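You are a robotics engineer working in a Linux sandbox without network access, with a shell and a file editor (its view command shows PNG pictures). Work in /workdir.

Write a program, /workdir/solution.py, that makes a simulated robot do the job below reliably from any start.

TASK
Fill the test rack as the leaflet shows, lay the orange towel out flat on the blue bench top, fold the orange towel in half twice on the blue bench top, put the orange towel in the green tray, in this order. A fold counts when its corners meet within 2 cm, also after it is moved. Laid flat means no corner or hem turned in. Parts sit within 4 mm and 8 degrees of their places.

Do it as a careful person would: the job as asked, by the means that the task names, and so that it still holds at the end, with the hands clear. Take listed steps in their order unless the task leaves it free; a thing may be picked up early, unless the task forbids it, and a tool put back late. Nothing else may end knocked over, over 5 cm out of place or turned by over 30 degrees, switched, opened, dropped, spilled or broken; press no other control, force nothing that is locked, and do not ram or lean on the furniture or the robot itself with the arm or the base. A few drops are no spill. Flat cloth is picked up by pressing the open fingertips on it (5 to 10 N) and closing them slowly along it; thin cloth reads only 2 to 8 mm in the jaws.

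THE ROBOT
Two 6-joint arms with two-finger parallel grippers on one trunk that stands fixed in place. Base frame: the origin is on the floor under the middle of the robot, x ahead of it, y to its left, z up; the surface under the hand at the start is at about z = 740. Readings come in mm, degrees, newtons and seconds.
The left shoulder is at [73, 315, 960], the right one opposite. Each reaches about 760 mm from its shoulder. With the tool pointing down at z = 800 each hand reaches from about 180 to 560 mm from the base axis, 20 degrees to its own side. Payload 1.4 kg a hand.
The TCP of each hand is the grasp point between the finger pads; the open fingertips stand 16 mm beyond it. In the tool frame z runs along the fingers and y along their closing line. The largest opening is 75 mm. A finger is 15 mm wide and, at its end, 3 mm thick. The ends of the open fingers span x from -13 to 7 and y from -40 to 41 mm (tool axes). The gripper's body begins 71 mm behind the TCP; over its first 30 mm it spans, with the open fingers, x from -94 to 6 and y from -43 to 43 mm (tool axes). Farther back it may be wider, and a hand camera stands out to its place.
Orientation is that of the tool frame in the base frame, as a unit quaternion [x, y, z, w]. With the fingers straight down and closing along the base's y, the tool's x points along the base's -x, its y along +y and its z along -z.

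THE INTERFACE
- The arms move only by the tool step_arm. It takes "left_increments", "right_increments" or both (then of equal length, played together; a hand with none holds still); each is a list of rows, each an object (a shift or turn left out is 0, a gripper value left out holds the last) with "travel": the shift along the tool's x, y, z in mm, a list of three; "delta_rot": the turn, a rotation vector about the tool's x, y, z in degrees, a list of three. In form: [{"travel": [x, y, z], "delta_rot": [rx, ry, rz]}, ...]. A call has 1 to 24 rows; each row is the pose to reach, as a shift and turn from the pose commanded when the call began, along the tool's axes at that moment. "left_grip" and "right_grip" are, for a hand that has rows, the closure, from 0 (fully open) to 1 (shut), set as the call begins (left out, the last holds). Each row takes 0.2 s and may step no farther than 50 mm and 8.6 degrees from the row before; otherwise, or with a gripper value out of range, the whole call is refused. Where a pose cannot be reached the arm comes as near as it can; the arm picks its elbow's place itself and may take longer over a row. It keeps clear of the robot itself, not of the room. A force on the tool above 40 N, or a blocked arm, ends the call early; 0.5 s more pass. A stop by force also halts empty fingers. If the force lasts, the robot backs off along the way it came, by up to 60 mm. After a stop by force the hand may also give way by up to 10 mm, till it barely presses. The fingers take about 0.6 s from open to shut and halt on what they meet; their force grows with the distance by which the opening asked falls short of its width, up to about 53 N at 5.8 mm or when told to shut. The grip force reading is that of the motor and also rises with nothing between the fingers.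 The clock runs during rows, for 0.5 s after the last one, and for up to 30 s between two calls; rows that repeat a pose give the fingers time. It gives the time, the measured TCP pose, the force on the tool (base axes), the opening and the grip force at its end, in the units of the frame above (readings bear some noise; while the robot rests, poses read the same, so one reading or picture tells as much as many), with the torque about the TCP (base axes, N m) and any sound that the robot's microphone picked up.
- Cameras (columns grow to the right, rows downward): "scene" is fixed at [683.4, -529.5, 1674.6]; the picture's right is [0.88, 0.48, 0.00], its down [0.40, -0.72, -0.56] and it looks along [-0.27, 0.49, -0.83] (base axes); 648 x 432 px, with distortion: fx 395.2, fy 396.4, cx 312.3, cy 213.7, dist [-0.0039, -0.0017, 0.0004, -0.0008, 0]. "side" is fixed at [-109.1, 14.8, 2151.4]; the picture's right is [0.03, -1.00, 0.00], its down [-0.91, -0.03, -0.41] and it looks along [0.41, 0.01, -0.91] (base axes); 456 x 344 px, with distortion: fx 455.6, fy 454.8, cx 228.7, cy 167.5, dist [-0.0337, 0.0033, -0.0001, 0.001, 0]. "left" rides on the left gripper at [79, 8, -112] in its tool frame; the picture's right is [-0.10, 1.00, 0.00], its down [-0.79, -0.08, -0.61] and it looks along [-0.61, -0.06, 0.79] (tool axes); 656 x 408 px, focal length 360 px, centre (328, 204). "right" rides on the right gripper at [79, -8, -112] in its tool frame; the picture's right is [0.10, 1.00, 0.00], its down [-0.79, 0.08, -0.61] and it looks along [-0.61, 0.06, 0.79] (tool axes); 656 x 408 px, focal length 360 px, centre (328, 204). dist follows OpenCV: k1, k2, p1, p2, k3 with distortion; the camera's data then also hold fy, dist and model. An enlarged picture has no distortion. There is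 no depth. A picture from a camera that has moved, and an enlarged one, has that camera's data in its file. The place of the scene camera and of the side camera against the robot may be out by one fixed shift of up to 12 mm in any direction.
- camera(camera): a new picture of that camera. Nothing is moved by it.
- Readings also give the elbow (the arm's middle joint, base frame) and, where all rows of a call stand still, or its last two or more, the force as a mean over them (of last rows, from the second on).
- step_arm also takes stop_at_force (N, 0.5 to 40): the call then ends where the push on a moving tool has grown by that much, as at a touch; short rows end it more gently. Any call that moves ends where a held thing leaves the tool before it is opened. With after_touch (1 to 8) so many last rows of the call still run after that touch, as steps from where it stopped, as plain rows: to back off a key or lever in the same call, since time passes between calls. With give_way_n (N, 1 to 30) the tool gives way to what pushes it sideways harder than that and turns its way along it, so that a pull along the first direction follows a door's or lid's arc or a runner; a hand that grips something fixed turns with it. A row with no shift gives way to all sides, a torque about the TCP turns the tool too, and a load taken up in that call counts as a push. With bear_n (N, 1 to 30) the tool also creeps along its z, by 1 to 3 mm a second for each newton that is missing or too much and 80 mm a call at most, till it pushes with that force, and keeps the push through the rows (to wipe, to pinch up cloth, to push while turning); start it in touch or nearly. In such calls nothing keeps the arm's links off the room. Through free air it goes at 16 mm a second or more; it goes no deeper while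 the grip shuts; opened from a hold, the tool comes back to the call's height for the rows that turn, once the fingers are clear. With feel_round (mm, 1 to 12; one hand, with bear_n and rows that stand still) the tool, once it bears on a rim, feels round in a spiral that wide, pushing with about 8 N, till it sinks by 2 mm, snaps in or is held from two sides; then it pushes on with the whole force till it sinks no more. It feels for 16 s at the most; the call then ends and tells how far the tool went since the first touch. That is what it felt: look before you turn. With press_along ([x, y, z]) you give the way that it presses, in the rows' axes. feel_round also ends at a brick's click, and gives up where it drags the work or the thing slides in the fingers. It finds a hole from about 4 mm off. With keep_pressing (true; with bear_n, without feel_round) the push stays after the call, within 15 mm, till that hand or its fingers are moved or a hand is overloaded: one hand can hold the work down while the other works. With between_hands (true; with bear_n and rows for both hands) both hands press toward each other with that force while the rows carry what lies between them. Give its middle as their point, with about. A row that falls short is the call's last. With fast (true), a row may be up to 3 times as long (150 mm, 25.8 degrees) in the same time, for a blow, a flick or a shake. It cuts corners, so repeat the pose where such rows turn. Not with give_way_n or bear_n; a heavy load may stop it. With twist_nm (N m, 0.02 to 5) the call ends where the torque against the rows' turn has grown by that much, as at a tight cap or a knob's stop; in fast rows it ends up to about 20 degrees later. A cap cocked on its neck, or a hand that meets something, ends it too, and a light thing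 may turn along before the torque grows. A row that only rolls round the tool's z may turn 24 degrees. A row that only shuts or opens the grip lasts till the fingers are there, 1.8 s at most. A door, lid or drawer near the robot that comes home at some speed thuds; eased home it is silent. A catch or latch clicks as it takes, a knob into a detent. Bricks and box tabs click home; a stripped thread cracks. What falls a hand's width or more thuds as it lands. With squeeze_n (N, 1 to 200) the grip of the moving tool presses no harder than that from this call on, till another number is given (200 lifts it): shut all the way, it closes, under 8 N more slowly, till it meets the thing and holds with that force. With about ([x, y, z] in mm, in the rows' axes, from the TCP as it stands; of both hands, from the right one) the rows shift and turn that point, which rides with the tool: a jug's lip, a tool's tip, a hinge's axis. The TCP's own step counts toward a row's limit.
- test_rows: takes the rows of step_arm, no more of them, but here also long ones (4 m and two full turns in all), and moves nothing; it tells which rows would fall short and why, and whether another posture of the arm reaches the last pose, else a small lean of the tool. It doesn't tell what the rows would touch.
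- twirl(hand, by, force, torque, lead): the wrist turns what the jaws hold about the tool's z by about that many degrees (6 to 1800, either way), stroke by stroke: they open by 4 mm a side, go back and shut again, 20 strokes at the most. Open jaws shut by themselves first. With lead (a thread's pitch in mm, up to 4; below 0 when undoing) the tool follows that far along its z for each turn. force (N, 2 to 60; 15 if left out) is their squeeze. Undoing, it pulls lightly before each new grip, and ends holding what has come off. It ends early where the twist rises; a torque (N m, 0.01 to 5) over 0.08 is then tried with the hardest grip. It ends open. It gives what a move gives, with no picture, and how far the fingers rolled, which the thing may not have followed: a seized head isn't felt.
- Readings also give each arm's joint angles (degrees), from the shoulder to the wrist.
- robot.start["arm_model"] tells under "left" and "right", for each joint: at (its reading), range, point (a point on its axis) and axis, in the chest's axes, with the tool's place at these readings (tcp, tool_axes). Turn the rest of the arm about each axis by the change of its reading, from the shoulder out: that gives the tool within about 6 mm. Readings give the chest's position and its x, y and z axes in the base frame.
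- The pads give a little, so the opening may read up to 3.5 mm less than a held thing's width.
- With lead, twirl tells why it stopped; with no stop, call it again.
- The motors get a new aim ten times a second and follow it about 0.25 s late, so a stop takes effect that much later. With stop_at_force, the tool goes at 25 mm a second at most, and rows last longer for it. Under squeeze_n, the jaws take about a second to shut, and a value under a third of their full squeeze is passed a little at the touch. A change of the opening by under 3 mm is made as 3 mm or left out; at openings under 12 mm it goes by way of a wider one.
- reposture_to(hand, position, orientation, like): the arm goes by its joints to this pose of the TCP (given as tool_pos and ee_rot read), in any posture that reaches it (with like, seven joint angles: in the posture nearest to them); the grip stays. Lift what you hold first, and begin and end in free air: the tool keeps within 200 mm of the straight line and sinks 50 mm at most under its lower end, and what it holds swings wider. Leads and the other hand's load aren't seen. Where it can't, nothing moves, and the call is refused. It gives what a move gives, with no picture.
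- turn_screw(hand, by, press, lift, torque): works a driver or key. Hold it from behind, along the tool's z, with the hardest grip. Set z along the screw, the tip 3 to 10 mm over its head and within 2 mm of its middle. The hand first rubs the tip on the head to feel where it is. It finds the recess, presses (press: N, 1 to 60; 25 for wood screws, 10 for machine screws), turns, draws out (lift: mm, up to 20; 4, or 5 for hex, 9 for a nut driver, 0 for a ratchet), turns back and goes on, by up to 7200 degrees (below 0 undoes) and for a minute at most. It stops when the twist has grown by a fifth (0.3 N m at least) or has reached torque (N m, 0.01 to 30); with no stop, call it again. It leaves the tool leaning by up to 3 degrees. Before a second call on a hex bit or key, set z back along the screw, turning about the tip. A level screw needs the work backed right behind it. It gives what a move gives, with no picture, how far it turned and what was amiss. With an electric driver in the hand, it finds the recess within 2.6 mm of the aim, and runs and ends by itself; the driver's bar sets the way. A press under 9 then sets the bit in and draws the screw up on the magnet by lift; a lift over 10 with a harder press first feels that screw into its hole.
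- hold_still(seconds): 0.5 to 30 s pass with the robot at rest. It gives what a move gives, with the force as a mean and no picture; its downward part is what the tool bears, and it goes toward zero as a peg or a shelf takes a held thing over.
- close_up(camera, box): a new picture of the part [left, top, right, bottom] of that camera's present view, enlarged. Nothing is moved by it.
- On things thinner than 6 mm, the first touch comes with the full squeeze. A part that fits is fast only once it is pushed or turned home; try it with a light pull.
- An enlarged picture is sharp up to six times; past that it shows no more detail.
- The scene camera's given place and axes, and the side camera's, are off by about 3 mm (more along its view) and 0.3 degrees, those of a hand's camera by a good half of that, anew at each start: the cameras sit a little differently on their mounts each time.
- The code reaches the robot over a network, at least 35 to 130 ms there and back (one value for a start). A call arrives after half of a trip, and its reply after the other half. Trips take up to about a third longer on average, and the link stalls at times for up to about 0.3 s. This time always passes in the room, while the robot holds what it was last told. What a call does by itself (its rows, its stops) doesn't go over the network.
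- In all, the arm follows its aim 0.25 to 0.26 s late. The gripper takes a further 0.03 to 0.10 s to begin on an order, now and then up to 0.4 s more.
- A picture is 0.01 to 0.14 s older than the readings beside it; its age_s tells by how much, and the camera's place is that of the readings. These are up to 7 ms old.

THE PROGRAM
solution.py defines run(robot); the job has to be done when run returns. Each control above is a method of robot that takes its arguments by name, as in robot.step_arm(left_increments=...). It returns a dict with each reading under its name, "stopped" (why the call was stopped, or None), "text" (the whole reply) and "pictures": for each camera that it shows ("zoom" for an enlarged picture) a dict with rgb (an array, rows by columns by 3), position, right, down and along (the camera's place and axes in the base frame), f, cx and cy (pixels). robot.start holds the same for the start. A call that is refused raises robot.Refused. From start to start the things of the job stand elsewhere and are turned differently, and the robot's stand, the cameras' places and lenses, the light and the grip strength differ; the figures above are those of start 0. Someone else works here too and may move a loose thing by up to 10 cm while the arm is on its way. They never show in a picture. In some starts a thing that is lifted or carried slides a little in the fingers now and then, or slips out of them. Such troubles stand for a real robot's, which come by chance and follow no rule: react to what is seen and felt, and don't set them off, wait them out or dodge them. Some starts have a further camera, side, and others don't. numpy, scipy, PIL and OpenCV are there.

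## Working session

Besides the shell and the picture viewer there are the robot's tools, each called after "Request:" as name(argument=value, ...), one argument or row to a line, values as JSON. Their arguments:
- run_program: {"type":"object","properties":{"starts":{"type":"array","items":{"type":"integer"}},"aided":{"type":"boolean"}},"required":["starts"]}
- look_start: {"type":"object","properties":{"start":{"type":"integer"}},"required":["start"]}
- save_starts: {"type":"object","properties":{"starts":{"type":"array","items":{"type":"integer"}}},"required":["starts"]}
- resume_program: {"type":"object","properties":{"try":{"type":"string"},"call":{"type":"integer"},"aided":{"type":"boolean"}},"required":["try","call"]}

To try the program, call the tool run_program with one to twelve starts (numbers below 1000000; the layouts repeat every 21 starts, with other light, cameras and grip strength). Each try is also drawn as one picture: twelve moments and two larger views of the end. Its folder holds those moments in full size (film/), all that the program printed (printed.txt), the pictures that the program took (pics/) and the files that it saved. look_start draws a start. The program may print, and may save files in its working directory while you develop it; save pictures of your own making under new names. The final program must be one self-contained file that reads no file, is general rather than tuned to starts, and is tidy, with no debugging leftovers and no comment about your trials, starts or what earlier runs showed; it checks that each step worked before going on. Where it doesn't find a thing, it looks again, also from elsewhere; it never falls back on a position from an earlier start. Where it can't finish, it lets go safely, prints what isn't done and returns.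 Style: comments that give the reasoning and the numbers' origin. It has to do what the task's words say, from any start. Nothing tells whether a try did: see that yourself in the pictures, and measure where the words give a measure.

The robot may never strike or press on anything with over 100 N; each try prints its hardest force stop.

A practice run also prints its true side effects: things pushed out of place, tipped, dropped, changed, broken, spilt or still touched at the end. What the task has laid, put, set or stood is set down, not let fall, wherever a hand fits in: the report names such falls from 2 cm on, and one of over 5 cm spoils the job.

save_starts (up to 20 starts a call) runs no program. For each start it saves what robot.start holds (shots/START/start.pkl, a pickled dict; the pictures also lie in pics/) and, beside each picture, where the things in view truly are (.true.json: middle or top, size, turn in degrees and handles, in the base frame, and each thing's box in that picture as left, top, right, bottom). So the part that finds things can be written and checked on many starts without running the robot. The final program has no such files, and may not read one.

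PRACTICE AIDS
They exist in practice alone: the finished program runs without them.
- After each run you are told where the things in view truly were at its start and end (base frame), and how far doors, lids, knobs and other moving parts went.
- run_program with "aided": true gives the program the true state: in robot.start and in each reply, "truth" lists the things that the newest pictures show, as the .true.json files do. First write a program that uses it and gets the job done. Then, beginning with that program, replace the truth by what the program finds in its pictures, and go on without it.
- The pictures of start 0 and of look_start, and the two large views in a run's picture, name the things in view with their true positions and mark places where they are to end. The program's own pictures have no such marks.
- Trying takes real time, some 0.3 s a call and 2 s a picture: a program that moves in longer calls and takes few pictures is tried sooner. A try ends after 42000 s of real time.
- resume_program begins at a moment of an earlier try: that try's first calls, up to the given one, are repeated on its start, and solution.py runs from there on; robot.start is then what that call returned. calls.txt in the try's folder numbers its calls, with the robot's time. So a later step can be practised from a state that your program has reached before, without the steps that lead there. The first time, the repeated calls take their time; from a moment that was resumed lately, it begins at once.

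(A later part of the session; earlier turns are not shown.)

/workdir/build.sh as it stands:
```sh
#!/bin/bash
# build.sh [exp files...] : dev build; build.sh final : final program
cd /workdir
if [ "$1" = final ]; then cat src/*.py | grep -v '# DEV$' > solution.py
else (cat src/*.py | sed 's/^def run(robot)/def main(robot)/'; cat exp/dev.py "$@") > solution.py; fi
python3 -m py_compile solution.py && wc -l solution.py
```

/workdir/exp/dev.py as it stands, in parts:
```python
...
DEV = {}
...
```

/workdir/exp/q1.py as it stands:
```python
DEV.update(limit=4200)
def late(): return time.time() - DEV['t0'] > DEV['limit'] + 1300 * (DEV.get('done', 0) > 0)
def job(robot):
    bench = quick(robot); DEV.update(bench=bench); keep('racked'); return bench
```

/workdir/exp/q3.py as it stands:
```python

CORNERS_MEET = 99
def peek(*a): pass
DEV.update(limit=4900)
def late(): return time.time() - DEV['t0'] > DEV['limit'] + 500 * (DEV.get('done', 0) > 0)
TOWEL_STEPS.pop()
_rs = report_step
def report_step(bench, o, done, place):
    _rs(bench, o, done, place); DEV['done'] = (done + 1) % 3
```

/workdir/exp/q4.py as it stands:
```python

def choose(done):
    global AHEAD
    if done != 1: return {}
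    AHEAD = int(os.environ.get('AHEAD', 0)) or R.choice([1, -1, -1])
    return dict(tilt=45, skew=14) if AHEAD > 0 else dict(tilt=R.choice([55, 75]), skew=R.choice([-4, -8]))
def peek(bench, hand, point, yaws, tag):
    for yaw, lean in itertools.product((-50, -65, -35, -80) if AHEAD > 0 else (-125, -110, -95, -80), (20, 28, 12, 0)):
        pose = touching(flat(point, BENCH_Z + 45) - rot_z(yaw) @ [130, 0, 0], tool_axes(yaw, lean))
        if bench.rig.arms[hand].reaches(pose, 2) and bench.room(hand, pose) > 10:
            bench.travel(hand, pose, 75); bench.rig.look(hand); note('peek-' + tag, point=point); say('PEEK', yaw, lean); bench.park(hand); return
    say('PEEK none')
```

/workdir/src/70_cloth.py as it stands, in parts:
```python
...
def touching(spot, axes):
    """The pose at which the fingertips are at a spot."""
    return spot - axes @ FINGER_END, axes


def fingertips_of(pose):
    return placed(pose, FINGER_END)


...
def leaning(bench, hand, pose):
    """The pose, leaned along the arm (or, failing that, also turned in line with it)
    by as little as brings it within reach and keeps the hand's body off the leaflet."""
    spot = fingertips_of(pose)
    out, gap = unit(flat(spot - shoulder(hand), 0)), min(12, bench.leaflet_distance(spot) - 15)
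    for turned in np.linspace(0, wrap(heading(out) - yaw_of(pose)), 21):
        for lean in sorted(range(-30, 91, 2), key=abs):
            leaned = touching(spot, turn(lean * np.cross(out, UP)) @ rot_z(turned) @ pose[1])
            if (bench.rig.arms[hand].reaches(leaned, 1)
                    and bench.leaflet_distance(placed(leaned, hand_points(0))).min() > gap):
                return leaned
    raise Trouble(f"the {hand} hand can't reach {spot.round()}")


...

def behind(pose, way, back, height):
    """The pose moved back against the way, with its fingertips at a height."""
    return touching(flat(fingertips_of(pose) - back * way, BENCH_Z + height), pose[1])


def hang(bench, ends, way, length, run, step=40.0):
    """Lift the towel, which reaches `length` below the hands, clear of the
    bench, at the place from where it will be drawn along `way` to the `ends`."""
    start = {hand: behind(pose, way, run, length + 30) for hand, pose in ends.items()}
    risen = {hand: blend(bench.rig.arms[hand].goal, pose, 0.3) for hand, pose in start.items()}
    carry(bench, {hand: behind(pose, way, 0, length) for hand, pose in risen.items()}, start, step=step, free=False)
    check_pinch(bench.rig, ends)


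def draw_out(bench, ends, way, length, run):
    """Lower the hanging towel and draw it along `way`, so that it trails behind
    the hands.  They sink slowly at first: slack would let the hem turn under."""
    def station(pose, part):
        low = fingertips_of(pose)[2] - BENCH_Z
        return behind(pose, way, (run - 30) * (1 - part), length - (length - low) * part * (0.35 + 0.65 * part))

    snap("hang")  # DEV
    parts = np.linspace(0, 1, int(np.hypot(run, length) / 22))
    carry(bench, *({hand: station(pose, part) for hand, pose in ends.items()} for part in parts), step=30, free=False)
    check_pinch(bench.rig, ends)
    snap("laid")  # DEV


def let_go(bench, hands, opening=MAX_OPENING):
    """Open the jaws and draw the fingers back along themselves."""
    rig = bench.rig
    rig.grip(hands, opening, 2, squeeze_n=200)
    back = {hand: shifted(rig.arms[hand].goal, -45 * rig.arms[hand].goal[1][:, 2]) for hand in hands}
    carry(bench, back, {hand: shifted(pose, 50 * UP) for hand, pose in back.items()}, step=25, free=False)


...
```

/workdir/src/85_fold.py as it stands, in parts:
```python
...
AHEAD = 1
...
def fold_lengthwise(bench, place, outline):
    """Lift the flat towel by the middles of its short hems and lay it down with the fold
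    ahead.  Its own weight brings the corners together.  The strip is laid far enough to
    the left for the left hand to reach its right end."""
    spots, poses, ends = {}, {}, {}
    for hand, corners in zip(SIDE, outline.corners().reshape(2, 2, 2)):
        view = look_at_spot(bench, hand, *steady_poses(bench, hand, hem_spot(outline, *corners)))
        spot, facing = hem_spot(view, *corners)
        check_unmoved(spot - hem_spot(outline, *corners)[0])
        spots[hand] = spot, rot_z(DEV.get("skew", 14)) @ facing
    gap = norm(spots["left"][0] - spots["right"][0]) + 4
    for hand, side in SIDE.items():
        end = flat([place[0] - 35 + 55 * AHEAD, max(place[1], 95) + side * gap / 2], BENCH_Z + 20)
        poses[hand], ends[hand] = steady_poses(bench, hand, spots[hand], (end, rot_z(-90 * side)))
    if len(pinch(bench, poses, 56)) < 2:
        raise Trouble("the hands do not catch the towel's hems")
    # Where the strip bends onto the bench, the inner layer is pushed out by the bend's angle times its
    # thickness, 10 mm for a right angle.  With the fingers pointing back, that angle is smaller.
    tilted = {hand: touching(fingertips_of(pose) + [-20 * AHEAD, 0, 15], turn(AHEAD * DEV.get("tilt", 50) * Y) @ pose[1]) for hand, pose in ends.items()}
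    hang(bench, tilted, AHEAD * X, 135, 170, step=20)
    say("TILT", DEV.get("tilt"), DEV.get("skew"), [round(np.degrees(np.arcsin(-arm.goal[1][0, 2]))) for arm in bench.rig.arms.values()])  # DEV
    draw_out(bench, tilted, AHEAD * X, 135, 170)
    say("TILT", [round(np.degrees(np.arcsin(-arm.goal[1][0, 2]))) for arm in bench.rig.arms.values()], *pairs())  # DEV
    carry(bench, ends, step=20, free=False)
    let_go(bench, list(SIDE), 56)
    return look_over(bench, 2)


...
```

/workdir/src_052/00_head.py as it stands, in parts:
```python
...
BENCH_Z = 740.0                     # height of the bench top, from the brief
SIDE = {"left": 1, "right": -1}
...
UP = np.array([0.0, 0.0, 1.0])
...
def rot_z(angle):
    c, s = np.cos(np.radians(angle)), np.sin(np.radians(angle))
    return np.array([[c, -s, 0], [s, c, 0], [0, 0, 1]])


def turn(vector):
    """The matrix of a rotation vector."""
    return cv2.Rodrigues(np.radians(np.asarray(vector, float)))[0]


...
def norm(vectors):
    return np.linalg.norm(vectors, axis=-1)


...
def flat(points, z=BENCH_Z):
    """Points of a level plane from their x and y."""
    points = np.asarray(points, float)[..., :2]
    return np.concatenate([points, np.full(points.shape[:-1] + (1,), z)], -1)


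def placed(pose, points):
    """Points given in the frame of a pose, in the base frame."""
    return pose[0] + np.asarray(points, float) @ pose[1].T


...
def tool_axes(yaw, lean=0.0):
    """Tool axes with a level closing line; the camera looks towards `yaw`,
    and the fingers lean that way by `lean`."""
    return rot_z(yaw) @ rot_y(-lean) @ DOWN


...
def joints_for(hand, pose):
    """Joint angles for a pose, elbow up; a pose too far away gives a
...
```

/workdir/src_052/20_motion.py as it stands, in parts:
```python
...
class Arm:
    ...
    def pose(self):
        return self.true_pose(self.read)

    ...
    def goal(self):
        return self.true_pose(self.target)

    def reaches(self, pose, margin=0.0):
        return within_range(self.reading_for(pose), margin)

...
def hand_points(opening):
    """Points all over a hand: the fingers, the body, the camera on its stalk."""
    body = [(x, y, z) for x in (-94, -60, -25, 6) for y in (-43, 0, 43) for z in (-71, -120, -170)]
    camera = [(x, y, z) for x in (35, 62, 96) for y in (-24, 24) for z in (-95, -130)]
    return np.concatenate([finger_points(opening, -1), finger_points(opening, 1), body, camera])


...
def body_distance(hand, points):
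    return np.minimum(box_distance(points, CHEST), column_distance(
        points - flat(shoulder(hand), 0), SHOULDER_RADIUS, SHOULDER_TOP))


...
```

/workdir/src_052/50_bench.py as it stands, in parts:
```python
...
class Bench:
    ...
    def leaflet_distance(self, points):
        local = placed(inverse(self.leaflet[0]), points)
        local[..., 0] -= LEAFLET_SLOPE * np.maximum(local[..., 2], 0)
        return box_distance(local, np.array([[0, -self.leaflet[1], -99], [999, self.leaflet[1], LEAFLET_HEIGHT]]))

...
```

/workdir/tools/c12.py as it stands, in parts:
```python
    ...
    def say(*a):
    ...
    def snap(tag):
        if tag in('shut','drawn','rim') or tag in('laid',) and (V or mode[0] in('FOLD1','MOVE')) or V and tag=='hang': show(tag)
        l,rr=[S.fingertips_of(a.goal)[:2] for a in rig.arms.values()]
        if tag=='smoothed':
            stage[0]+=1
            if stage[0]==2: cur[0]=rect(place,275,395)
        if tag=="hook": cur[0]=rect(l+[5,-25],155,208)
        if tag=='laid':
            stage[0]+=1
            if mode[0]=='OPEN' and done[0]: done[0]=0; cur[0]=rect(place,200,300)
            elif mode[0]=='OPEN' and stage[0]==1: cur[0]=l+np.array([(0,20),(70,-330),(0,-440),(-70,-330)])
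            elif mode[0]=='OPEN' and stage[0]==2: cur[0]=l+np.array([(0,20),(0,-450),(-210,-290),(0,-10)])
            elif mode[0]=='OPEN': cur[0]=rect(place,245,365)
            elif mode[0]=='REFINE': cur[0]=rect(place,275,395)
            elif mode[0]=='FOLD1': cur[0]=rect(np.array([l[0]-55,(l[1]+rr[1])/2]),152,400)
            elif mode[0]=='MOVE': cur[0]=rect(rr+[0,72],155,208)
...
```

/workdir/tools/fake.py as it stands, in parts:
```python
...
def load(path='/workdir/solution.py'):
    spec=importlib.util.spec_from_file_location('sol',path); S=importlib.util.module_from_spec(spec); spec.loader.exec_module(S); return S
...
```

```bash
cd /workdir && python3 - <<'E'
def sub(f,a,b):
    s=open(f).read(); assert s.count(a)==1,(f,a,s.count(a)); open(f,'w').write(s.replace(a,b))
sub('tools/c12.py',"l[0]-55,","l[0]-55*S.AHEAD,")
sub('src/70_cloth.py','''            if (bench.rig.arms[hand].reaches(leaned, 1)
                    and bench.leaflet_distance(placed(leaned, hand_points(0))).min() > gap):
''','''            points = placed(leaned, hand_points(0))
            if (bench.rig.arms[hand].reaches(leaned, 1) and bench.leaflet_distance(points).min() > gap
                    and body_distance(hand, points).min() > 0):
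''')
sub('src/70_cloth.py',"keeps the hand's body off the leaflet.","keeps the hand off the leaflet and the trunk.")
E
./build.sh exp/t6.py exp/q1.py exp/q3.py exp/q4.py; cd tools; AHEAD=-1 python3 c12.py 13 2>&1 | tail -9 | cut -c1-220; python3 - <<'E'
from rp import *
S=load()
for px,py in ((395,225),(395,95),(465,95)):
  for hand,side in S.SIDE.items():
    out=[]
    for back,h in ((190,165),(160,135),(125,118),(90,96),(55,68),(20,35)):
        for t in (60,):
            p=S.touching(S.flat([px-90+back,py+side*178],740+h),S.turn(-t*S.Y)@S.rot_z(-90*side)@S.tool_axes(0,0))
            q=S.joints_for(hand,p); out.append((np.int32(q[2:]).tolist(),int(S.body_distance(hand,S.placed(p,S.hand_points(0))).min())))
    print(px,py,hand,out[::2],out[-1])
E
grep -h -o "would meet[^.;]*\|out of reach[^.;]*" ../runs/05*/say.txt | sort | uniq -c | head
```

```text
2749 solution.py
Done after 180 s: laying the towel flat.
   TILT 75 -4 [-75, -75]
   laid [([324, 402, 775], 51, -62), ([324, 47, 775], 67, 115)] 49 [1, -8] 217
   TILT [-34, -62]
Done after 244 s: the first fold.
   GAP left -100 0 10
The folded towel's corners lie 10 mm apart.
Done after 340 s: the second fold.
  DONE 340
395 225 left [([145, -31, -10, -95], 182), ([162, -50, -12, -97], 102), ([177, -90, -18, -101], 17)] ([179, -126, -24, -104], 0)
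395 225 right [([85, 6, -45, 54], 182), ([98, 0, -49, 47], 102), ([105, 0, -54, 35], 17)] ([106, 0, -56, 28], 0)
395 95 left [([144, -30, 12, -82], 182), ([161, -49, 16, -80], 102), ([176, -85, 23, -75], 17)] ([178, -116, 29, -71], 0)
395 95 right [([118, -14, -36, 64], 182), ([131, -23, -42, 58], 102), ([140, -30, -49, 47], 17)] ([141, -31, -53, 39], 0)
465 95 left [([127, -27, 10, -83], 244), ([145, -44, 12, -82], 166), ([161, -69, 16, -80], 87)] ([166, -90, 19, -78], 52)
465 95 right [([104, -11, -31, 69], 244), ([120, -23, -36, 65], 166), ([132, -35, -42, 58], 87)] ([136, -40, -45, 53], 52)
      2 out of reach
```

```bash
cd /workdir && python3 - <<'E'
def sub(f,a,b):
    s=open(f).read(); assert s.count(a)==1,(f,a,s.count(a)); open(f,'w').write(s.replace(a,b))
f='src/70_cloth.py'
sub(f,"body_distance(hand, points).min() > 0)","body_distance(hand, points).min() > 3)")
sub(f,'''def behind(pose, way, back, height):
    """The pose moved back against the way, with its fingertips at a height."""
    return touching(flat(fingertips_of(pose) - back * way, BENCH_Z + height), pose[1])


def hang(bench, ends, way, length, run, step=40.0):''','''def behind(pose, way, back, height, tilt=0):
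    """The pose moved back against the way, with its fingertips at a height and tilted to point back."""
    return touching(flat(fingertips_of(pose) - back * way, BENCH_Z + height), turn(tilt * np.cross(UP, way)) @ pose[1])


def hang(bench, ends, way, length, run, tilt=0, step=40.0):''')
sub(f,"behind(pose, way, run, length + 30) for","behind(pose, way, run, length + 30, tilt) for")
sub(f,"def draw_out(bench, ends, way, length, run):","def draw_out(bench, ends, way, length, run, tilt=0):")
sub(f,'''slack would let the hem turn under."""''','''slack would let the hem turn under.
    A tilt is given up on the second half of the way."""''')
sub(f,"length - (length - low) * part * (0.35 + 0.65 * part))","length - (length - low) * part * (0.35 + 0.65 * part),\n                      tilt * min(1, 2 - 2 * part))")
f='src/85_fold.py'
s=open(f).read(); a=s.index("    tilted = {hand"); b=s.index("    let_go(bench, list(SIDE), 56)")
open(f,'w').write(s[:a]+'''    hang(bench, ends, AHEAD * X, 135, 190, DEV.get("tilt", 50), step=20)
    say("TILT", AHEAD, DEV.get("tilt"), DEV.get("skew"), [round(np.degrees(np.arcsin(-arm.goal[1][0, 2]))) for arm in bench.rig.arms.values()])  # DEV
    draw_out(bench, ends, AHEAD * X, 135, 190, DEV.get("tilt", 50))
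'''+s[b:])
sub('exp/q4.py',"R.choice([55, 75])","R.choice([50, 70])")
E
./build.sh exp/t6.py exp/q1.py exp/q3.py exp/q4.py; cd tools; AHEAD=-1 python3 c12.py 13 2>&1 | tail -8 | cut -c1-220;  AHEAD=1 python3 c12.py 13 2>&1 | tail -8 | cut -c1-220; df -h /workdir | tail -1
```

```text
2748 solution.py
Done after 180 s: laying the towel flat.
   TILT -1 70 -8 [-70, -70]
   laid [([304, 402, 759], 0, -90), ([305, 46, 760], 0, 90)] 118 [30, 30] 220
Done after 241 s: the first fold.
   GAP left -100 0 10
The folded towel's corners lie 10 mm apart.
Done after 330 s: the second fold.
  DONE 330
Done after 180 s: laying the towel flat.
   TILT 1 45 14 [33, 37]
   laid [([415, 403, 760], 0, -90), ([415, 47, 760], 0, 90)] 118 [30, 30] 216
Done after 237 s: the first fold.
   GAP left -45 0 10
The folded towel's corners lie 10 mm apart.
Done after 320 s: the second fold.
  DONE 320
/dev/vda        252G  8.8G   73G  11% /
```

```bash
cd /workdir && sed -i 's/limit=4900/limit=3900/' exp/q3.py && ./build.sh exp/t6.py exp/q1.py exp/q3.py exp/q4.py && printf '\nimport builtins\ndef print(*a, **k):\n    if k: builtins.print(*a, **k)\n' >> exp/q4.py && ./build.sh exp/t6.py exp/q1.py exp/q3.py exp/q4.py
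```

```text
2748 solution.py
2752 solution.py
```

Request:
run_program(
  starts=[186,187,188,189,190,191,192,193,194,195,196,197],
  aided=true,
)

```text
start 186: the program ran to its end; ended at 1485 s after 708 calls; force stops 0; side effects: kit acidity on the floor; kit vial on the floor; kit ammonia on the floor; kit vial on the floor; kit vial on the floor; picture: runs/053_start186/film.png
truly, at the start (base frame, mm): acidity test bottle middle [408.0, 515.0, 776.0], turned 158.0 degrees; sample vial middle [406.0, 271.0, 770.0], turned 151.0 degrees; ammonia test bottle middle [314.0, 493.0, 776.0], turned 141.0 degrees; sample vial middle [326.0, 124.0, 770.0], turned -47.0 degrees; nitrite test bottle middle [450.0, 612.0, 776.0], turned -42.0 degrees; sample vial middle [379.0, 457.0, 770.0], turned -139.0 degrees; sample cup middle [303.0, 329.0, 765.0], turned -88.0 degrees; orange towel middle [567.0, 361.0, 760.0], its own corners [[576.0, 396.0, 743.0], [616.0, 278.0, 743.0], [535.0, 243.0, 747.0], [502.0, 466.0, 743.0]], 31% lying open; blue bench top top [615.0, 90.0, 740.0], turned -90.0 degrees; green tray top [530.0, -250.0, 744.0], turned -90.0 degrees; test rack middle [345.0, -230.0, 754.0], turned -90.0 degrees; towel tray middle [530.0, -250.0, 755.0], turned -90.0 degrees
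truly, at the end (base frame, mm): nitrite test bottle middle [450.0, 612.0, 776.0], turned -42.0 degrees; sample cup middle [208.0, -56.0, 62.0], turned -4.0 degrees; orange towel middle [498.0, 150.0, 750.0], its own corners [[443.0, -9.0, 743.0], [506.0, 343.0, 745.0], [384.0, 318.0, 744.0], [447.0, -63.0, 743.0]], 53% lying open; blue bench top top [615.0, 90.0, 740.0], turned -90.0 degrees; green tray top [530.0, -250.0, 744.0], turned -90.0 degrees; test rack middle [345.0, -230.0, 754.0], turned -90.0 degrees

start 187: the program ran to its end; ended at 1858 s after 861 calls; force stops 0; side effects: kit acidity on the floor; kit vial on the floor; kit ammonia on the floor; kit vial on the floor; kit nitrite on the floor; kit vial on the floor; picture: runs/053_start187/film.png
truly, at the start (base frame, mm): acidity test bottle middle [490.0, 496.0, 776.0], turned -177.0 degrees; sample vial middle [392.0, 472.0, 770.0], turned -17.0 degrees; ammonia test bottle middle [471.0, 264.0, 776.0], turned 117.0 degrees; sample vial middle [351.0, 121.0, 770.0], turned 71.0 degrees; nitrite test bottle middle [371.0, 365.0, 776.0], turned 150.0 degrees; sample vial middle [424.0, 349.0, 770.0], turned -2.0 degrees; sample cup middle [328.0, 184.0, 765.0], turned -134.0 degrees; orange towel middle [639.0, 321.0, 760.0], its own corners [[654.0, 358.0, 743.0], [688.0, 242.0, 744.0], [605.0, 206.0, 745.0], [582.0, 435.0, 743.0]], 30% lying open; blue bench top top [665.0, 40.0, 740.0], turned -90.0 degrees; green tray top [580.0, -300.0, 744.0], turned -90.0 degrees; test rack middle [395.0, -280.0, 754.0], turned -90.0 degrees
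truly, at the end (base frame, mm): sample vial middle [-151.0, 1141.0, 10.0], turned -99.0 degrees; sample cup middle [664.0, 160.0, 757.0], turned 85.0 degrees; orange towel middle [416.0, 191.0, 752.0], its own corners [[347.0, 291.0, 754.0], [350.0, 286.0, 748.0], [356.0, 284.0, 743.0], [349.0, 273.0, 761.0]], 26% lying open; blue bench top top [665.0, 40.0, 740.0], turned -90.0 degrees; green tray top [580.0, -300.0, 744.0], turned -90.0 degrees; test rack middle [395.0, -280.0, 754.0], turned -90.0 degrees

start 188: the program ran to its end; ended at 1933 s after 931 calls; force stops 0; side effects: kit acidity on the floor; kit vial on the floor; kit ammonia on the floor; kit vial on the floor; kit nitrite on the floor; kit vial on the floor; picture: runs/053_start188/film.png
truly, at the start (base frame, mm): acidity test bottle middle [363.0, 465.0, 776.0], turned -35.0 degrees; sample vial middle [244.0, 227.0, 770.0], turned -47.0 degrees; ammonia test bottle middle [278.0, 282.0, 776.0], turned -157.0 degrees; sample vial middle [458.0, 202.0, 770.0], turned 73.0 degrees; nitrite test bottle middle [321.0, 383.0, 776.0], turned 82.0 degrees; sample vial middle [354.0, 161.0, 770.0], turned -18.0 degrees; sample cup middle [277.0, 129.0, 765.0], turned -179.0 degrees; orange towel middle [489.0, 398.0, 762.0], its own corners [[485.0, 433.0, 743.0], [576.0, 349.0, 744.0], [510.0, 301.0, 769.0], [385.0, 462.0, 743.0]], 27% lying open; blue bench top top [565.0, 40.0, 740.0], turned -90.0 degrees; green tray top [480.0, -300.0, 744.0], turned -90.0 degrees; test rack middle [295.0, -280.0, 754.0], turned -90.0 degrees; towel tray middle [480.0, -300.0, 755.0], turned -90.0 degrees
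truly, at the end (base frame, mm): sample vial middle [204.0, 385.0, 10.0], turned 77.0 degrees; sample vial middle [363.0, 384.0, 10.0], turned -128.0 degrees; sample cup middle [350.0, 455.0, 17.0], turned -162.0 degrees; orange towel middle [412.0, 94.0, 752.0], its own corners [[471.0, -111.0, 753.0], [347.0, 255.0, 743.0], [377.0, 289.0, 743.0], [444.0, -93.0, 743.0]], 37% lying open; blue bench top top [565.0, 40.0, 740.0], turned -90.0 degrees; green tray top [480.0, -300.0, 744.0], turned -90.0 degrees; test rack middle [295.0, -280.0, 754.0], turned -90.0 degrees; towel tray middle [480.0, -300.0, 755.0], turned -90.0 degrees

start 189: the program ran to its end; ended at 1891 s after 903 calls; force stops 0; side effects: kit acidity on the floor; kit ammonia on the floor; kit vial on the floor; kit nitrite on the floor; kit cup on the floor; picture: runs/053_start189/film.png
truly, at the start (base frame, mm): acidity test bottle middle [392.0, 314.0, 776.0], turned -128.0 degrees; sample vial middle [426.0, 520.0, 770.0], turned -171.0 degrees; ammonia test bottle middle [397.0, 372.0, 776.0], turned 100.0 degrees; sample vial middle [285.0, 208.0, 770.0], turned -103.0 degrees; nitrite test bottle middle [321.0, 422.0, 776.0], turned -164.0 degrees; sample vial middle [501.0, 118.0, 770.0], turned 124.0 degrees; sample cup middle [360.0, 111.0, 765.0], turned 174.0 degrees; orange towel middle [586.0, 337.0, 762.0], its own corners [[588.0, 374.0, 743.0], [655.0, 268.0, 744.0], [582.0, 230.0, 769.0], [496.0, 429.0, 743.0]], 29% lying open; blue bench top top [615.0, -10.0, 740.0], turned -90.0 degrees; green tray top [530.0, -350.0, 744.0], turned -90.0 degrees; test rack middle [345.0, -330.0, 754.0], turned -90.0 degrees
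truly, at the end (base frame, mm): sample vial middle [426.0, 520.0, 770.0], turned -171.0 degrees; sample vial middle [590.0, 121.0, 750.0], turned 75.0 degrees; orange towel middle [392.0, 175.0, 752.0], its own corners [[457.0, 258.0, 764.0], [446.0, 272.0, 743.0], [452.0, 270.0, 748.0], [455.0, 278.0, 752.0]], 27% lying open; blue bench top top [615.0, -10.0, 740.0], turned -90.0 degrees; green tray top [530.0, -350.0, 744.0], turned -90.0 degrees; test rack middle [345.0, -330.0, 754.0], turned -90.0 degrees; towel tray middle [530.0, -350.0, 755.0], turned -90.0 degrees

start 190: the program ran to its end; ended at 1964 s after 899 calls; force stops 0; side effects: kit acidity on the floor; kit vial on the floor; kit vial on the floor; kit nitrite on the floor; kit vial on the floor; kit cup on the floor; picture: runs/053_start190/film.png
truly, at the start (base frame, mm): acidity test bottle middle [476.0, 260.0, 776.0], turned 53.0 degrees; sample vial middle [406.0, 388.0, 770.0], turned -119.0 degrees; ammonia test bottle middle [444.0, 504.0, 776.0], turned -142.0 degrees; sample vial middle [396.0, 260.0, 770.0], turned -59.0 degrees; nitrite test bottle middle [482.0, 328.0, 776.0], turned -44.0 degrees; sample vial middle [426.0, 136.0, 770.0], turned 92.0 degrees; sample cup middle [548.0, 113.0, 765.0], turned -94.0 degrees; orange towel middle [693.0, 331.0, 762.0], its own corners [[704.0, 366.0, 743.0], [755.0, 250.0, 744.0], [684.0, 229.0, 778.0], [619.0, 435.0, 744.0]], 28% lying open; blue bench top top [715.0, -10.0, 740.0], turned -90.0 degrees; green tray top [630.0, -350.0, 744.0], turned -90.0 degrees; test rack middle [445.0, -330.0, 754.0], turned -90.0 degrees
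truly, at the end (base frame, mm): ammonia test bottle middle [444.0, 504.0, 776.0], turned -142.0 degrees; orange towel middle [593.0, 56.0, 747.0], its own corners [[434.0, 128.0, 747.0], [655.0, -178.0, 763.0], [477.0, -31.0, 746.0], [650.0, 294.0, 743.0]], 59% lying open; blue bench top top [715.0, -10.0, 740.0], turned -90.0 degrees; green tray top [630.0, -350.0, 744.0], turned -90.0 degrees; test rack middle [445.0, -330.0, 754.0], turned -90.0 degrees

start 191: the program ran to its end; ended at 1830 s after 874 calls; force stops 0; side effects: kit acidity on the floor; kit vial on the floor; kit ammonia on the floor; kit nitrite on the floor; kit vial on the floor; kit cup on the floor; picture: runs/053_start191/film.png
truly, at the start (base frame, mm): acidity test bottle middle [346.0, 180.0, 776.0], turned 147.0 degrees; sample vial middle [256.0, 543.0, 770.0], turned -137.0 degrees; ammonia test bottle middle [334.0, 466.0, 776.0], turned -174.0 degrees; sample vial middle [322.0, 677.0, 770.0], turned 18.0 degrees; nitrite test bottle middle [279.0, 426.0, 776.0], turned 30.0 degrees; sample vial middle [295.0, 317.0, 770.0], turned 164.0 degrees; sample cup middle [356.0, 570.0, 765.0], turned 17.0 degrees; orange towel middle [499.0, 417.0, 762.0], its own corners [[495.0, 453.0, 743.0], [576.0, 357.0, 743.0], [509.0, 313.0, 776.0], [395.0, 492.0, 743.0]], 28% lying open; blue bench top top [565.0, 140.0, 740.0], turned -90.0 degrees; green tray top [480.0, -200.0, 744.0], turned -90.0 degrees; test rack middle [295.0, -180.0, 754.0], turned -90.0 degrees; towel tray middle [480.0, -200.0, 755.0], turned -90.0 degrees
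truly, at the end (base frame, mm): sample vial middle [322.0, 677.0, 770.0], turned 18.0 degrees; orange towel middle [404.0, 413.0, 761.0], its own corners [[356.0, 441.0, 749.0], [302.0, 312.0, 743.0], [439.0, 341.0, 769.0], [378.0, 391.0, 743.0]], 25% lying open; blue bench top top [565.0, 140.0, 740.0], turned -90.0 degrees; green tray top [480.0, -200.0, 744.0], turned -90.0 degrees; barley pellet pack middle [365.0, -895.0, 759.0], turned -89.0 degrees

start 192: the program ran to its end; ended at 1836 s after 882 calls; force stops 0; side effects: kit acidity on the floor; kit vial on the floor; kit ammonia on the floor; kit vial on the floor; kit nitrite on the floor; kit vial on the floor; picture: runs/053_start192/film.png
truly, at the start (base frame, mm): acidity test bottle middle [320.0, 118.0, 776.0], turned 98.0 degrees; sample vial middle [312.0, 366.0, 770.0], turned -126.0 degrees; ammonia test bottle middle [368.0, 273.0, 776.0], turned -117.0 degrees; sample vial middle [250.0, 183.0, 770.0], turned 18.0 degrees; nitrite test bottle middle [246.0, 306.0, 776.0], turned 120.0 degrees; sample vial middle [360.0, 526.0, 770.0], turned 39.0 degrees; sample cup middle [266.0, 545.0, 765.0], turned -128.0 degrees; orange towel middle [521.0, 330.0, 762.0], its own corners [[524.0, 367.0, 743.0], [600.0, 263.0, 743.0], [531.0, 225.0, 767.0], [423.0, 412.0, 743.0]], 28% lying open; blue bench top top [565.0, 40.0, 740.0], turned -90.0 degrees; green tray top [480.0, -300.0, 744.0], turned -90.0 degrees; test rack middle [295.0, -280.0, 754.0], turned -90.0 degrees; towel tray middle [480.0, -300.0, 755.0], turned -90.0 degrees
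truly, at the end (base frame, mm): acidity test bottle middle [240.0, 452.0, 13.0], turned -146.0 degrees; sample vial middle [344.0, 494.0, 10.0], turned 140.0 degrees; nitrite test bottle middle [264.0, 484.0, 13.0], turned 39.0 degrees; sample cup middle [266.0, 545.0, 765.0], turned -128.0 degrees; orange towel middle [383.0, 78.0, 746.0], its own corners [[532.0, -108.0, 745.0], [409.0, 236.0, 744.0], [278.0, 274.0, 743.0], [280.0, -114.0, 743.0]], 82% lying open; blue bench top top [565.0, 40.0, 740.0], turned -90.0 degrees; green tray top [480.0, -300.0, 744.0], turned -90.0 degrees; test rack middle [295.0, -280.0, 754.0], turned -90.0 degrees; towel tray middle [480.0, -300.0, 755.0], turned -90.0 degrees

start 193: the program ran to its end; ended at 1824 s after 862 calls; force stops 0; side effects: kit acidity on the floor; kit vial on the floor; kit ammonia on the floor; kit vial on the floor; kit vial on the floor; kit cup on the floor; picture: runs/053_start193/film.png
truly, at the start (base frame, mm): acidity test bottle middle [462.0, 262.0, 776.0], turned -80.0 degrees; sample vial middle [420.0, 462.0, 770.0], turned 144.0 degrees; ammonia test bottle middle [367.0, 101.0, 776.0], turned 87.0 degrees; sample vial middle [423.0, 201.0, 770.0], turned -64.0 degrees; nitrite test bottle middle [472.0, 547.0, 776.0], turned 40.0 degrees; sample vial middle [391.0, 532.0, 770.0], turned -61.0 degrees; sample cup middle [347.0, 365.0, 765.0], turned -15.0 degrees; orange towel middle [604.0, 316.0, 761.0], its own corners [[612.0, 355.0, 743.0], [672.0, 245.0, 744.0], [606.0, 212.0, 775.0], [521.0, 414.0, 743.0]], 29% lying open; blue bench top top [665.0, 40.0, 740.0], turned -90.0 degrees; green tray top [580.0, -300.0, 744.0], turned -90.0 degrees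; test rack middle [395.0, -280.0, 754.0], turned -90.0 degrees
truly, at the end (base frame, mm): ammonia test bottle middle [156.0, 595.0, 13.0], turned -104.0 degrees; sample vial middle [174.0, 696.0, 10.0], turned 113.0 degrees; nitrite test bottle middle [472.0, 547.0, 776.0], turned 40.0 degrees; sample vial middle [383.0, 173.0, 10.0], turned -23.0 degrees; sample cup middle [367.0, 656.0, 17.0], turned -176.0 degrees; orange towel middle [549.0, 121.0, 748.0], its own corners [[613.0, 320.0, 743.0], [451.0, -5.0, 746.0], [599.0, -102.0, 743.0], [400.0, 227.0, 751.0]], 57% lying open; blue bench top top [665.0, 40.0, 740.0], turned -90.0 degrees; green tray top [580.0, -300.0, 744.0], turned -90.0 degrees; test rack middle [395.0, -280.0, 754.0], turned -90.0 degrees

start 194: the program ran to its end; ended at 1986 s after 920 calls; force stops 0; side effects: kit acidity on the floor; kit ammonia on the floor; kit vial on the floor; kit nitrite on the floor; kit vial on the floor; kit cup on the floor; picture: runs/053_start194/film.png
truly, at the start (base frame, mm): acidity test bottle middle [274.0, 206.0, 776.0], turned 4.0 degrees; sample vial middle [358.0, 500.0, 770.0], turned -143.0 degrees; ammonia test bottle middle [393.0, 420.0, 776.0], turned 23.0 degrees; sample vial middle [388.0, 197.0, 770.0], turned -143.0 degrees; nitrite test bottle middle [326.0, 398.0, 776.0], turned -82.0 degrees; sample vial middle [452.0, 145.0, 770.0], turned 159.0 degrees; sample cup middle [391.0, 123.0, 765.0], turned -116.0 degrees; orange towel middle [485.0, 238.0, 761.0], its own corners [[498.0, 268.0, 743.0], [546.0, 149.0, 743.0], [466.0, 154.0, 799.0], [413.0, 343.0, 743.0]], 31% lying open; blue bench top top [615.0, -10.0, 740.0], turned -90.0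 degrees; green tray top [530.0, -350.0, 744.0], turned -90.0 degrees; test rack middle [345.0, -330.0, 754.0], turned -90.0 degrees
truly, at the end (base frame, mm): sample vial middle [304.0, 595.0, 750.0], turned -126.0 degrees; ammonia test bottle middle [-178.0, 530.0, 13.0], turned 7.0 degrees; sample vial middle [362.0, 281.0, 10.0], turned -105.0 degrees; orange towel middle [384.0, 176.0, 753.0], its own corners [[440.0, 272.0, 743.0], [440.0, 256.0, 761.0], [451.0, 278.0, 754.0], [457.0, 268.0, 743.0]], 26% lying open; blue bench top top [615.0, -10.0, 740.0], turned -90.0 degrees; green tray top [530.0, -350.0, 744.0], turned -90.0 degrees; test rack middle [345.0, -330.0, 754.0], turned -90.0 degrees

start 195: the program ran to its end; ended at 1741 s after 813 calls; force stops 0; side effects: kit acidity on the floor; kit vial on the floor; kit ammonia on the floor; kit vial on the floor; kit nitrite on the floor; kit vial on the floor; picture: runs/053_start195/film.png
truly, at the start (base frame, mm): acidity test bottle middle [410.0, 327.0, 776.0], turned 109.0 degrees; sample vial middle [481.0, 228.0, 770.0], turned -80.0 degrees; ammonia test bottle middle [402.0, 397.0, 776.0], turned -60.0 degrees; sample vial middle [552.0, 453.0, 770.0], turned 163.0 degrees; nitrite test bottle middle [338.0, 399.0, 776.0], turned -30.0 degrees; sample vial middle [343.0, 250.0, 770.0], turned -100.0 degrees; sample cup middle [478.0, 155.0, 765.0], turned -84.0 degrees; orange towel middle [581.0, 256.0, 763.0], its own corners [[581.0, 293.0, 743.0], [652.0, 190.0, 744.0], [586.0, 150.0, 776.0], [484.0, 340.0, 743.0]], 28% lying open; blue bench top top [665.0, -10.0, 740.0], turned -90.0 degrees; green tray top [580.0, -350.0, 744.0], turned -90.0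 degrees; test rack middle [395.0, -330.0, 754.0], turned -90.0 degrees
truly, at the end (base frame, mm): ammonia test bottle middle [-193.0, 425.0, 13.0], turned 29.0 degrees; sample vial middle [-128.0, 586.0, 10.0], turned -34.0 degrees; orange towel middle [491.0, 44.0, 746.0], its own corners [[572.0, -155.0, 743.0], [576.0, 234.0, 743.0], [383.0, 249.0, 743.0], [387.0, -148.0, 743.0]], 76% lying open; blue bench top top [665.0, -10.0, 740.0], turned -90.0 degrees; green tray top [580.0, -350.0, 744.0], turned -90.0 degrees; test rack middle [395.0, -330.0, 754.0], turned -90.0 degrees

start 196: the program ran to its end; ended at 1777 s after 853 calls; force stops 0; side effects: kit acidity on the floor; kit vial on the floor; kit ammonia on the floor; kit nitrite on the floor; kit vial on the floor; kit cup on the floor; picture: runs/053_start196/film.png
truly, at the start (base frame, mm): acidity test bottle middle [392.0, 423.0, 776.0], turned -3.0 degrees; sample vial middle [344.0, 184.0, 770.0], turned -156.0 degrees; ammonia test bottle middle [473.0, 205.0, 776.0], turned -54.0 degrees; sample vial middle [558.0, 615.0, 770.0], turned -9.0 degrees; nitrite test bottle middle [386.0, 126.0, 776.0], turned -167.0 degrees; sample vial middle [523.0, 502.0, 770.0], turned 45.0 degrees; sample cup middle [355.0, 370.0, 765.0], turned 155.0 degrees; orange towel middle [573.0, 321.0, 762.0], its own corners [[575.0, 358.0, 743.0], [651.0, 258.0, 743.0], [594.0, 215.0, 750.0], [477.0, 400.0, 743.0]], 30% lying open; blue bench top top [665.0, 40.0, 740.0], turned -90.0 degrees; green tray top [580.0, -300.0, 744.0], turned -90.0 degrees; test rack middle [395.0, -280.0, 754.0], turned -90.0 degrees
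truly, at the end (base frame, mm): acidity test bottle middle [934.0, 411.0, 13.0], turned -169.0 degrees; sample vial middle [237.0, 119.0, 10.0], turned -47.0 degrees; sample vial middle [558.0, 615.0, 770.0], turned -9.0 degrees; sample vial middle [-19.0, 353.0, 10.0], turned 0.0 degrees; orange towel middle [441.0, 79.0, 746.0], its own corners [[312.0, -107.0, 747.0], [311.0, 241.0, 743.0], [541.0, 285.0, 745.0], [585.0, -110.0, 746.0]], 84% lying open; blue bench top top [665.0, 40.0, 740.0], turned -90.0 degrees; green tray top [580.0, -300.0, 744.0], turned -90.0 degrees; test rack middle [395.0, -280.0, 754.0], turned -90.0 degrees

start 197: the program ran to its end; ended at 58 s after 36 calls; force stops 0; side effects: none; picture: runs/053_start197/film.png
truly, at the start (base frame, mm): acidity test bottle middle [499.0, 165.0, 776.0], turned -43.0 degrees; sample vial middle [479.0, 270.0, 770.0], turned -167.0 degrees; ammonia test bottle middle [425.0, 250.0, 776.0], turned 99.0 degrees; sample vial middle [388.0, 361.0, 770.0], turned -110.0 degrees; nitrite test bottle middle [464.0, 405.0, 776.0], turned -126.0 degrees; sample vial middle [349.0, 227.0, 770.0], turned -14.0 degrees; sample cup middle [438.0, 125.0, 765.0], turned 31.0 degrees; orange towel middle [647.0, 346.0, 761.0], its own corners [[647.0, 380.0, 743.0], [723.0, 279.0, 743.0], [654.0, 245.0, 773.0], [550.0, 420.0, 743.0]], 28% lying open; blue bench top top [665.0, 40.0, 740.0], turned -90.0 degrees; green tray top [580.0, -300.0, 744.0], turned -90.0 degrees; test rack middle [395.0, -280.0, 754.0], turned -90.0 degrees
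truly, at the end (base frame, mm): acidity test bottle middle [499.0, 165.0, 776.0], turned -43.0 degrees; sample vial middle [479.0, 270.0, 770.0], turned -167.0 degrees; ammonia test bottle middle [425.0, 250.0, 776.0], turned 99.0 degrees; sample vial middle [388.0, 361.0, 770.0], turned -110.0 degrees; nitrite test bottle middle [464.0, 405.0, 776.0], turned -126.0 degrees; sample vial middle [349.0, 227.0, 770.0], turned -14.0 degrees; sample cup middle [438.0, 125.0, 765.0], turned 31.0 degrees; orange towel middle [647.0, 346.0, 761.0], its own corners [[647.0, 380.0, 743.0], [723.0, 279.0, 743.0], [654.0, 245.0, 773.0], [550.0, 420.0, 743.0]], 28% lying open; blue bench top top [665.0, 40.0, 740.0], turned -90.0 degrees; green tray top [580.0, -300.0, 744.0], turned -90.0 degrees; test rack middle [395.0, -280.0, 754.0], turned -90.0 degrees; towel tray middle [580.0, -300.0, 755.0], turned -90.0 degrees
```

```bash
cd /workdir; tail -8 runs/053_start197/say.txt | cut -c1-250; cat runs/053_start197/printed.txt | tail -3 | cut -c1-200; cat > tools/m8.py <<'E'
# one line per fold cycle, with the variant; x mirrored so that + is inward; corners B1 T1 T2 B2
import re,glob,ast,sys,numpy as np
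def arr(s): return np.array(ast.literal_eval(s),float)
def vec(s): return np.array(s.split(),float)
def cycles(runs):
  for d in sorted(sum((glob.glob(f'/workdir/runs/{r}_start*') for r in runs),[])):
    L=open(d+'/say.txt').read().splitlines(); C=None; var=None
    for l in L+['STEP laying']:
        if 'STEP laying' in l or 'STEP the first' in l:
            if C: yield C
            C=None
        m=re.search(r'TILT (\S+) (\S+) (\S+) (.*)',l)
        if m: var=(int(m[1]),m[2],m[3],m[4])
        m=re.search(r'\[(\d+) .*snap (\S+) (\[\[.*\]\])',l)
        if m:
            c=arr(m[3])
            if m[2]=='flat': flat=c
            if m[2]=='hang': hang=c
            if m[2]=='fold1':
                A=var[0]; far=A*(flat[:,0]-flat[:,0].mean())>0; left=flat[:,1]>flat[:,1].mean()
                try: o=[int(np.where(a&b)[0][0]) for a,b in((far,left),(~far,left),(~far,~left),(far,~left))]
                except IndexError: continue
                C=dict(id=f'{d[-3:]}:{m[1]}',run=d.split('/')[-1],face='AB'[(o[0]+(A<0))%2],o=o,var=var,M=np.array([A,1,1]),strip=c[o],hang=hang[o],corner=[],w=[],brushed=0,trouble='',seen=[])
            elif C: C[m[2]]=c[o]; C['n'+m[2]]=int(m[1])
        if not C: continue
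        m=re.search(r'RECT (\S+) \[.*?\] (-?\d+) \[(.*?)\]',l)
        if m: C['size'+m[1]]=vec(m[3])
        m=re.search(r'corner \[(.*?)\] \[(.*?)\] true (\[\[.*?\]\])',l)
        if m: C['corner'].append((vec(m[2]),arr(m[3])[o]))
        m=re.search(r'lying \[(.*?)\] \[(.*?)\] true (\[\[.*?\]\])',l)
        if m: C['drawn']=vec(m[1]); C['lying']=vec(m[2]); C['top']=arr(m[3])[o]
        m=re.search(r"closed \[\('left', (\S+),",l)
        if m and 'fold2' not in C: C['w'].append(float(m[1]))
        m=re.search(r'GAP \S+ \S+ \S+ (\S+)',l)
        if m: C['seen'].append(float(m[1]))
        C['brushed']+='brushed' in l
        if 'TROUBLE' in l: C['trouble']+=l.split('TROUBLE')[1][:45]
def gap(q): return np.linalg.norm(q[:,None,:2]-q[:,:2],axis=2).max()
I=lambda v:np.int32(np.round(v)).tolist()
if __name__=='__main__':
  R=[]
  for C in cycles(sys.argv[1:]):
    q=C['strip']*C['M']; s=f"{C['var'][0]:+d} {C['var'][1]} {C['var'][2]:>2} {C['face']} {C['id']:<8} {I(C['sizefold1'])} L{I(q[1]-q[0])[:2]} R{I(q[2]-q[3])[:2]}"
    if C['w']: s+=f" w{C['w'][-1]}"
    if 'fold2' in C: f=C['fold2']*C['M']; s+=f" b{C['brushed']} => {I((f[1:]-f[0])[:,:2])} {gap(f):.0f} seen {C['seen']} {I(C['sizefold2'])}"
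    elif C['trouble']: s+=C['trouble']
    R.append(s)
  print('\n'.join(sorted(R)))
E
python3 tools/m8.py 053 | sed 's/, /,/g' | cut -c1-170
```

```text
    ~~~~~~~~~~~~~^^^^^^^^^^^^^^^^^^^^^^^^^^^^^^^^^^^^^^^^^^^^^^^^^^^^^^^^^^^^^^^^^^^^^^^^^^^^
  File "solution.py", line 590, in play
    self.send(arms, rows[first:first + 24], options)
    ~~~~~~~~~^^^^^^^^^^^^^^^^^^^^^^^^^^^^^^^^^^^^^^^
  File "solution.py", line 610, in send
    raise Trouble(f"a move ended early: {self.reply['stopped'] or 'out of reach'}")
<run_path>.Trouble: a move ended early: out of reach

+1 45 14 A 187:829  [157,405] L[-6,1] R[-10,0] w7.7 b1 => [[-6,2],[-9,7],[-7,-11]] 18 seen [16.0] [147,215]
+1 45 14 A 190:635  [152,402] L[-11,1] R[-17,0] w8.3 b1 => [[-11,1],[0,5],[7,-14]] 23 seen [28.4] [154,210]
+1 45 14 A 192:725  [150,406] L[-9,5] R[-3,3] w8.4 b1 => [[-10,4],[-9,6],[-8,-9]] 15 seen [12.0] [145,209]
+1 45 14 A 193:602  [150,411] L[-4,1] R[-12,4] w9.9 b1 => [[-3,2],[-2,7],[4,-8]] 16 seen [16.1] [144,216]
+1 45 14 A 194:281  [155,407] L[-8,4] R[-7,4] w10.9 b1 => [[-8,5],[-8,6],[-7,-11]] 17 seen [15.0] [151,211]
+1 45 14 A 194:427  [154,404] L[-10,1] R[-8,0] w10.9 b1 => [[-11,1],[-7,9],[-5,-9]] 18 seen [23.1] [151,215]
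+1 45 14 A 195:458  [151,406] L[-6,4] R[-10,4] w9.9 b1 => [[-7,4],[-3,8],[0,-7]] 15 seen [20.4] [148,211]
+1 45 14 B 191:726  [151,419] L[6,18] R[-8,21] the first fold has not worked; it covers [15
+1 45 14 B 195:246  [151,412] L[-1,13] R[-17,12] w7.8 b1 => [[-1,7],[-5,11],[-7,-5]] 16 seen [14.1] [150,212]
-1 50 -4 A 186:193  [165,417] L[1,17] R[-44,16] the first fold has not worked; it covers [16
-1 50 -4 A 189:545  [151,410] L[-9,0] R[-9,4] w8.0 b1 => [[-7,0],[-3,7],[0,-10]] 17 seen [8.1] [143,215]
-1 50 -4 A 190:387  [152,404] L[-12,2] R[-2,3] w10.0 b1 => [[-11,1],[-8,9],[-7,-10]] 19 seen [18.0] [149,213]
-1 50 -4 A 192:445  [152,406] L[-5,7] R[-13,5] w10.8 b1 => [[-6,6],[2,12],[8,-4]] 17 seen [20.2] [150,214]
-1 50 -4 A 193:430  [150,413] L[7,4] R[-10,9] w10.8 b1 => [[6,4],[15,10],[17,-3]] 18 seen [19.9] [152,213]
-1 50 -4 A 196:558  [151,407] L[1,2] R[-7,7] w10.1 b1 => [[0,1],[14,10],[15,-8]] 18 seen [24.4] [155,220]
-1 50 -4 B 192:246  [159,411] L[-46,-15] R[-2,-13] w7.6 b1 => [[-45,-17],[-28,-2],[-30,-39]] 49 seen [33.1] [157,213]
-1 50 -4 B 194:886  [148,411] L[-18,-3] R[-13,-4] w9.5 b1 => [[-17,-4],[-11,6],[0,-16]] 25 seen [23.9] [148,214]
-1 50 -8 A 187:522  [151,410] L[-1,9] R[-8,9] w8.8 b1 => [[-2,7],[3,10],[6,-4]] 14 seen [16.4] [146,214]
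-1 50 -8 A 188:593  [154,403] L[-2,6] R[-5,5] w10.6 b2 => [[-2,5],[5,12],[3,-6]] 18 seen [17.1] [149,213]
-1 50 -8 B 194:667  [153,407] L[-29,-5] R[-9,-3] w10.4 b1 => [[-28,-4],[-17,2],[-15,-24]] 28 seen [24.4] [152,213]
-1 70 -4 A 189:332  [157,407] L[-39,-3] R[-1,0] w7.9 b1 => [[-36,-3],[-16,6],[-23,-17]] 36 seen [23.4] [156,218]
-1 70 -4 A 189:707  [149,404] L[-8,0] R[-7,4] w9.8 b1 => [[-8,1],[-10,5],[-6,-15]] 20 seen [19.6] [151,210]
-1 70 -4 A 189:868  [150,401] L[-6,-2] R[-1,1] w7.9 b1 => [[-6,-2],[-9,6],[-11,-14]] 20 seen [19.1] [145,217]
-1 70 -8 A 188:285  [153,404] L[-6,6] R[1,7] w12.6 b1 => [[-6,5],[-8,11],[-7,-5]] 16 seen [14.3] [146,214]
-1 70 -8 A 188:789  [153,405] L[-4,7] R[-1,7] w9.0 b1 => [[-3,7],[-8,11],[-5,-7]] 18 seen [19.0] [149,209]
-1 70 -8 A 193:195  [151,410] L[2,7] R[-1,7] w9.9 b1 => [[1,6],[5,14],[5,-4]] 18 seen [19.0] [145,217]
-1 70 -8 B 186:605  [151,407] L[-9,1] R[-6,2] w10.1 b1 => [[-8,1],[5,9],[3,-8]] 17 seen [14.9] [150,213]
-1 70 -8 B 191:239  [151,408] L[-1,3] R[-7,4] w11.2 b1 => [[-2,2],[11,12],[14,-4]] 17 seen [17.9] [152,216]
-1 70 -8 B 191:434  [149,410] L[12,4] R[-5,4] w8.6 b1 => [[12,5],[30,22],[32,12]] 37 seen [32.6] [158,216]
-1 70 -8 B 196:255  [147,411] L[-7,0] R[-1,4] w8.4 b1 => [[-6,-1],[21,13],[24,15]] 34 seen [] [162,213]
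```

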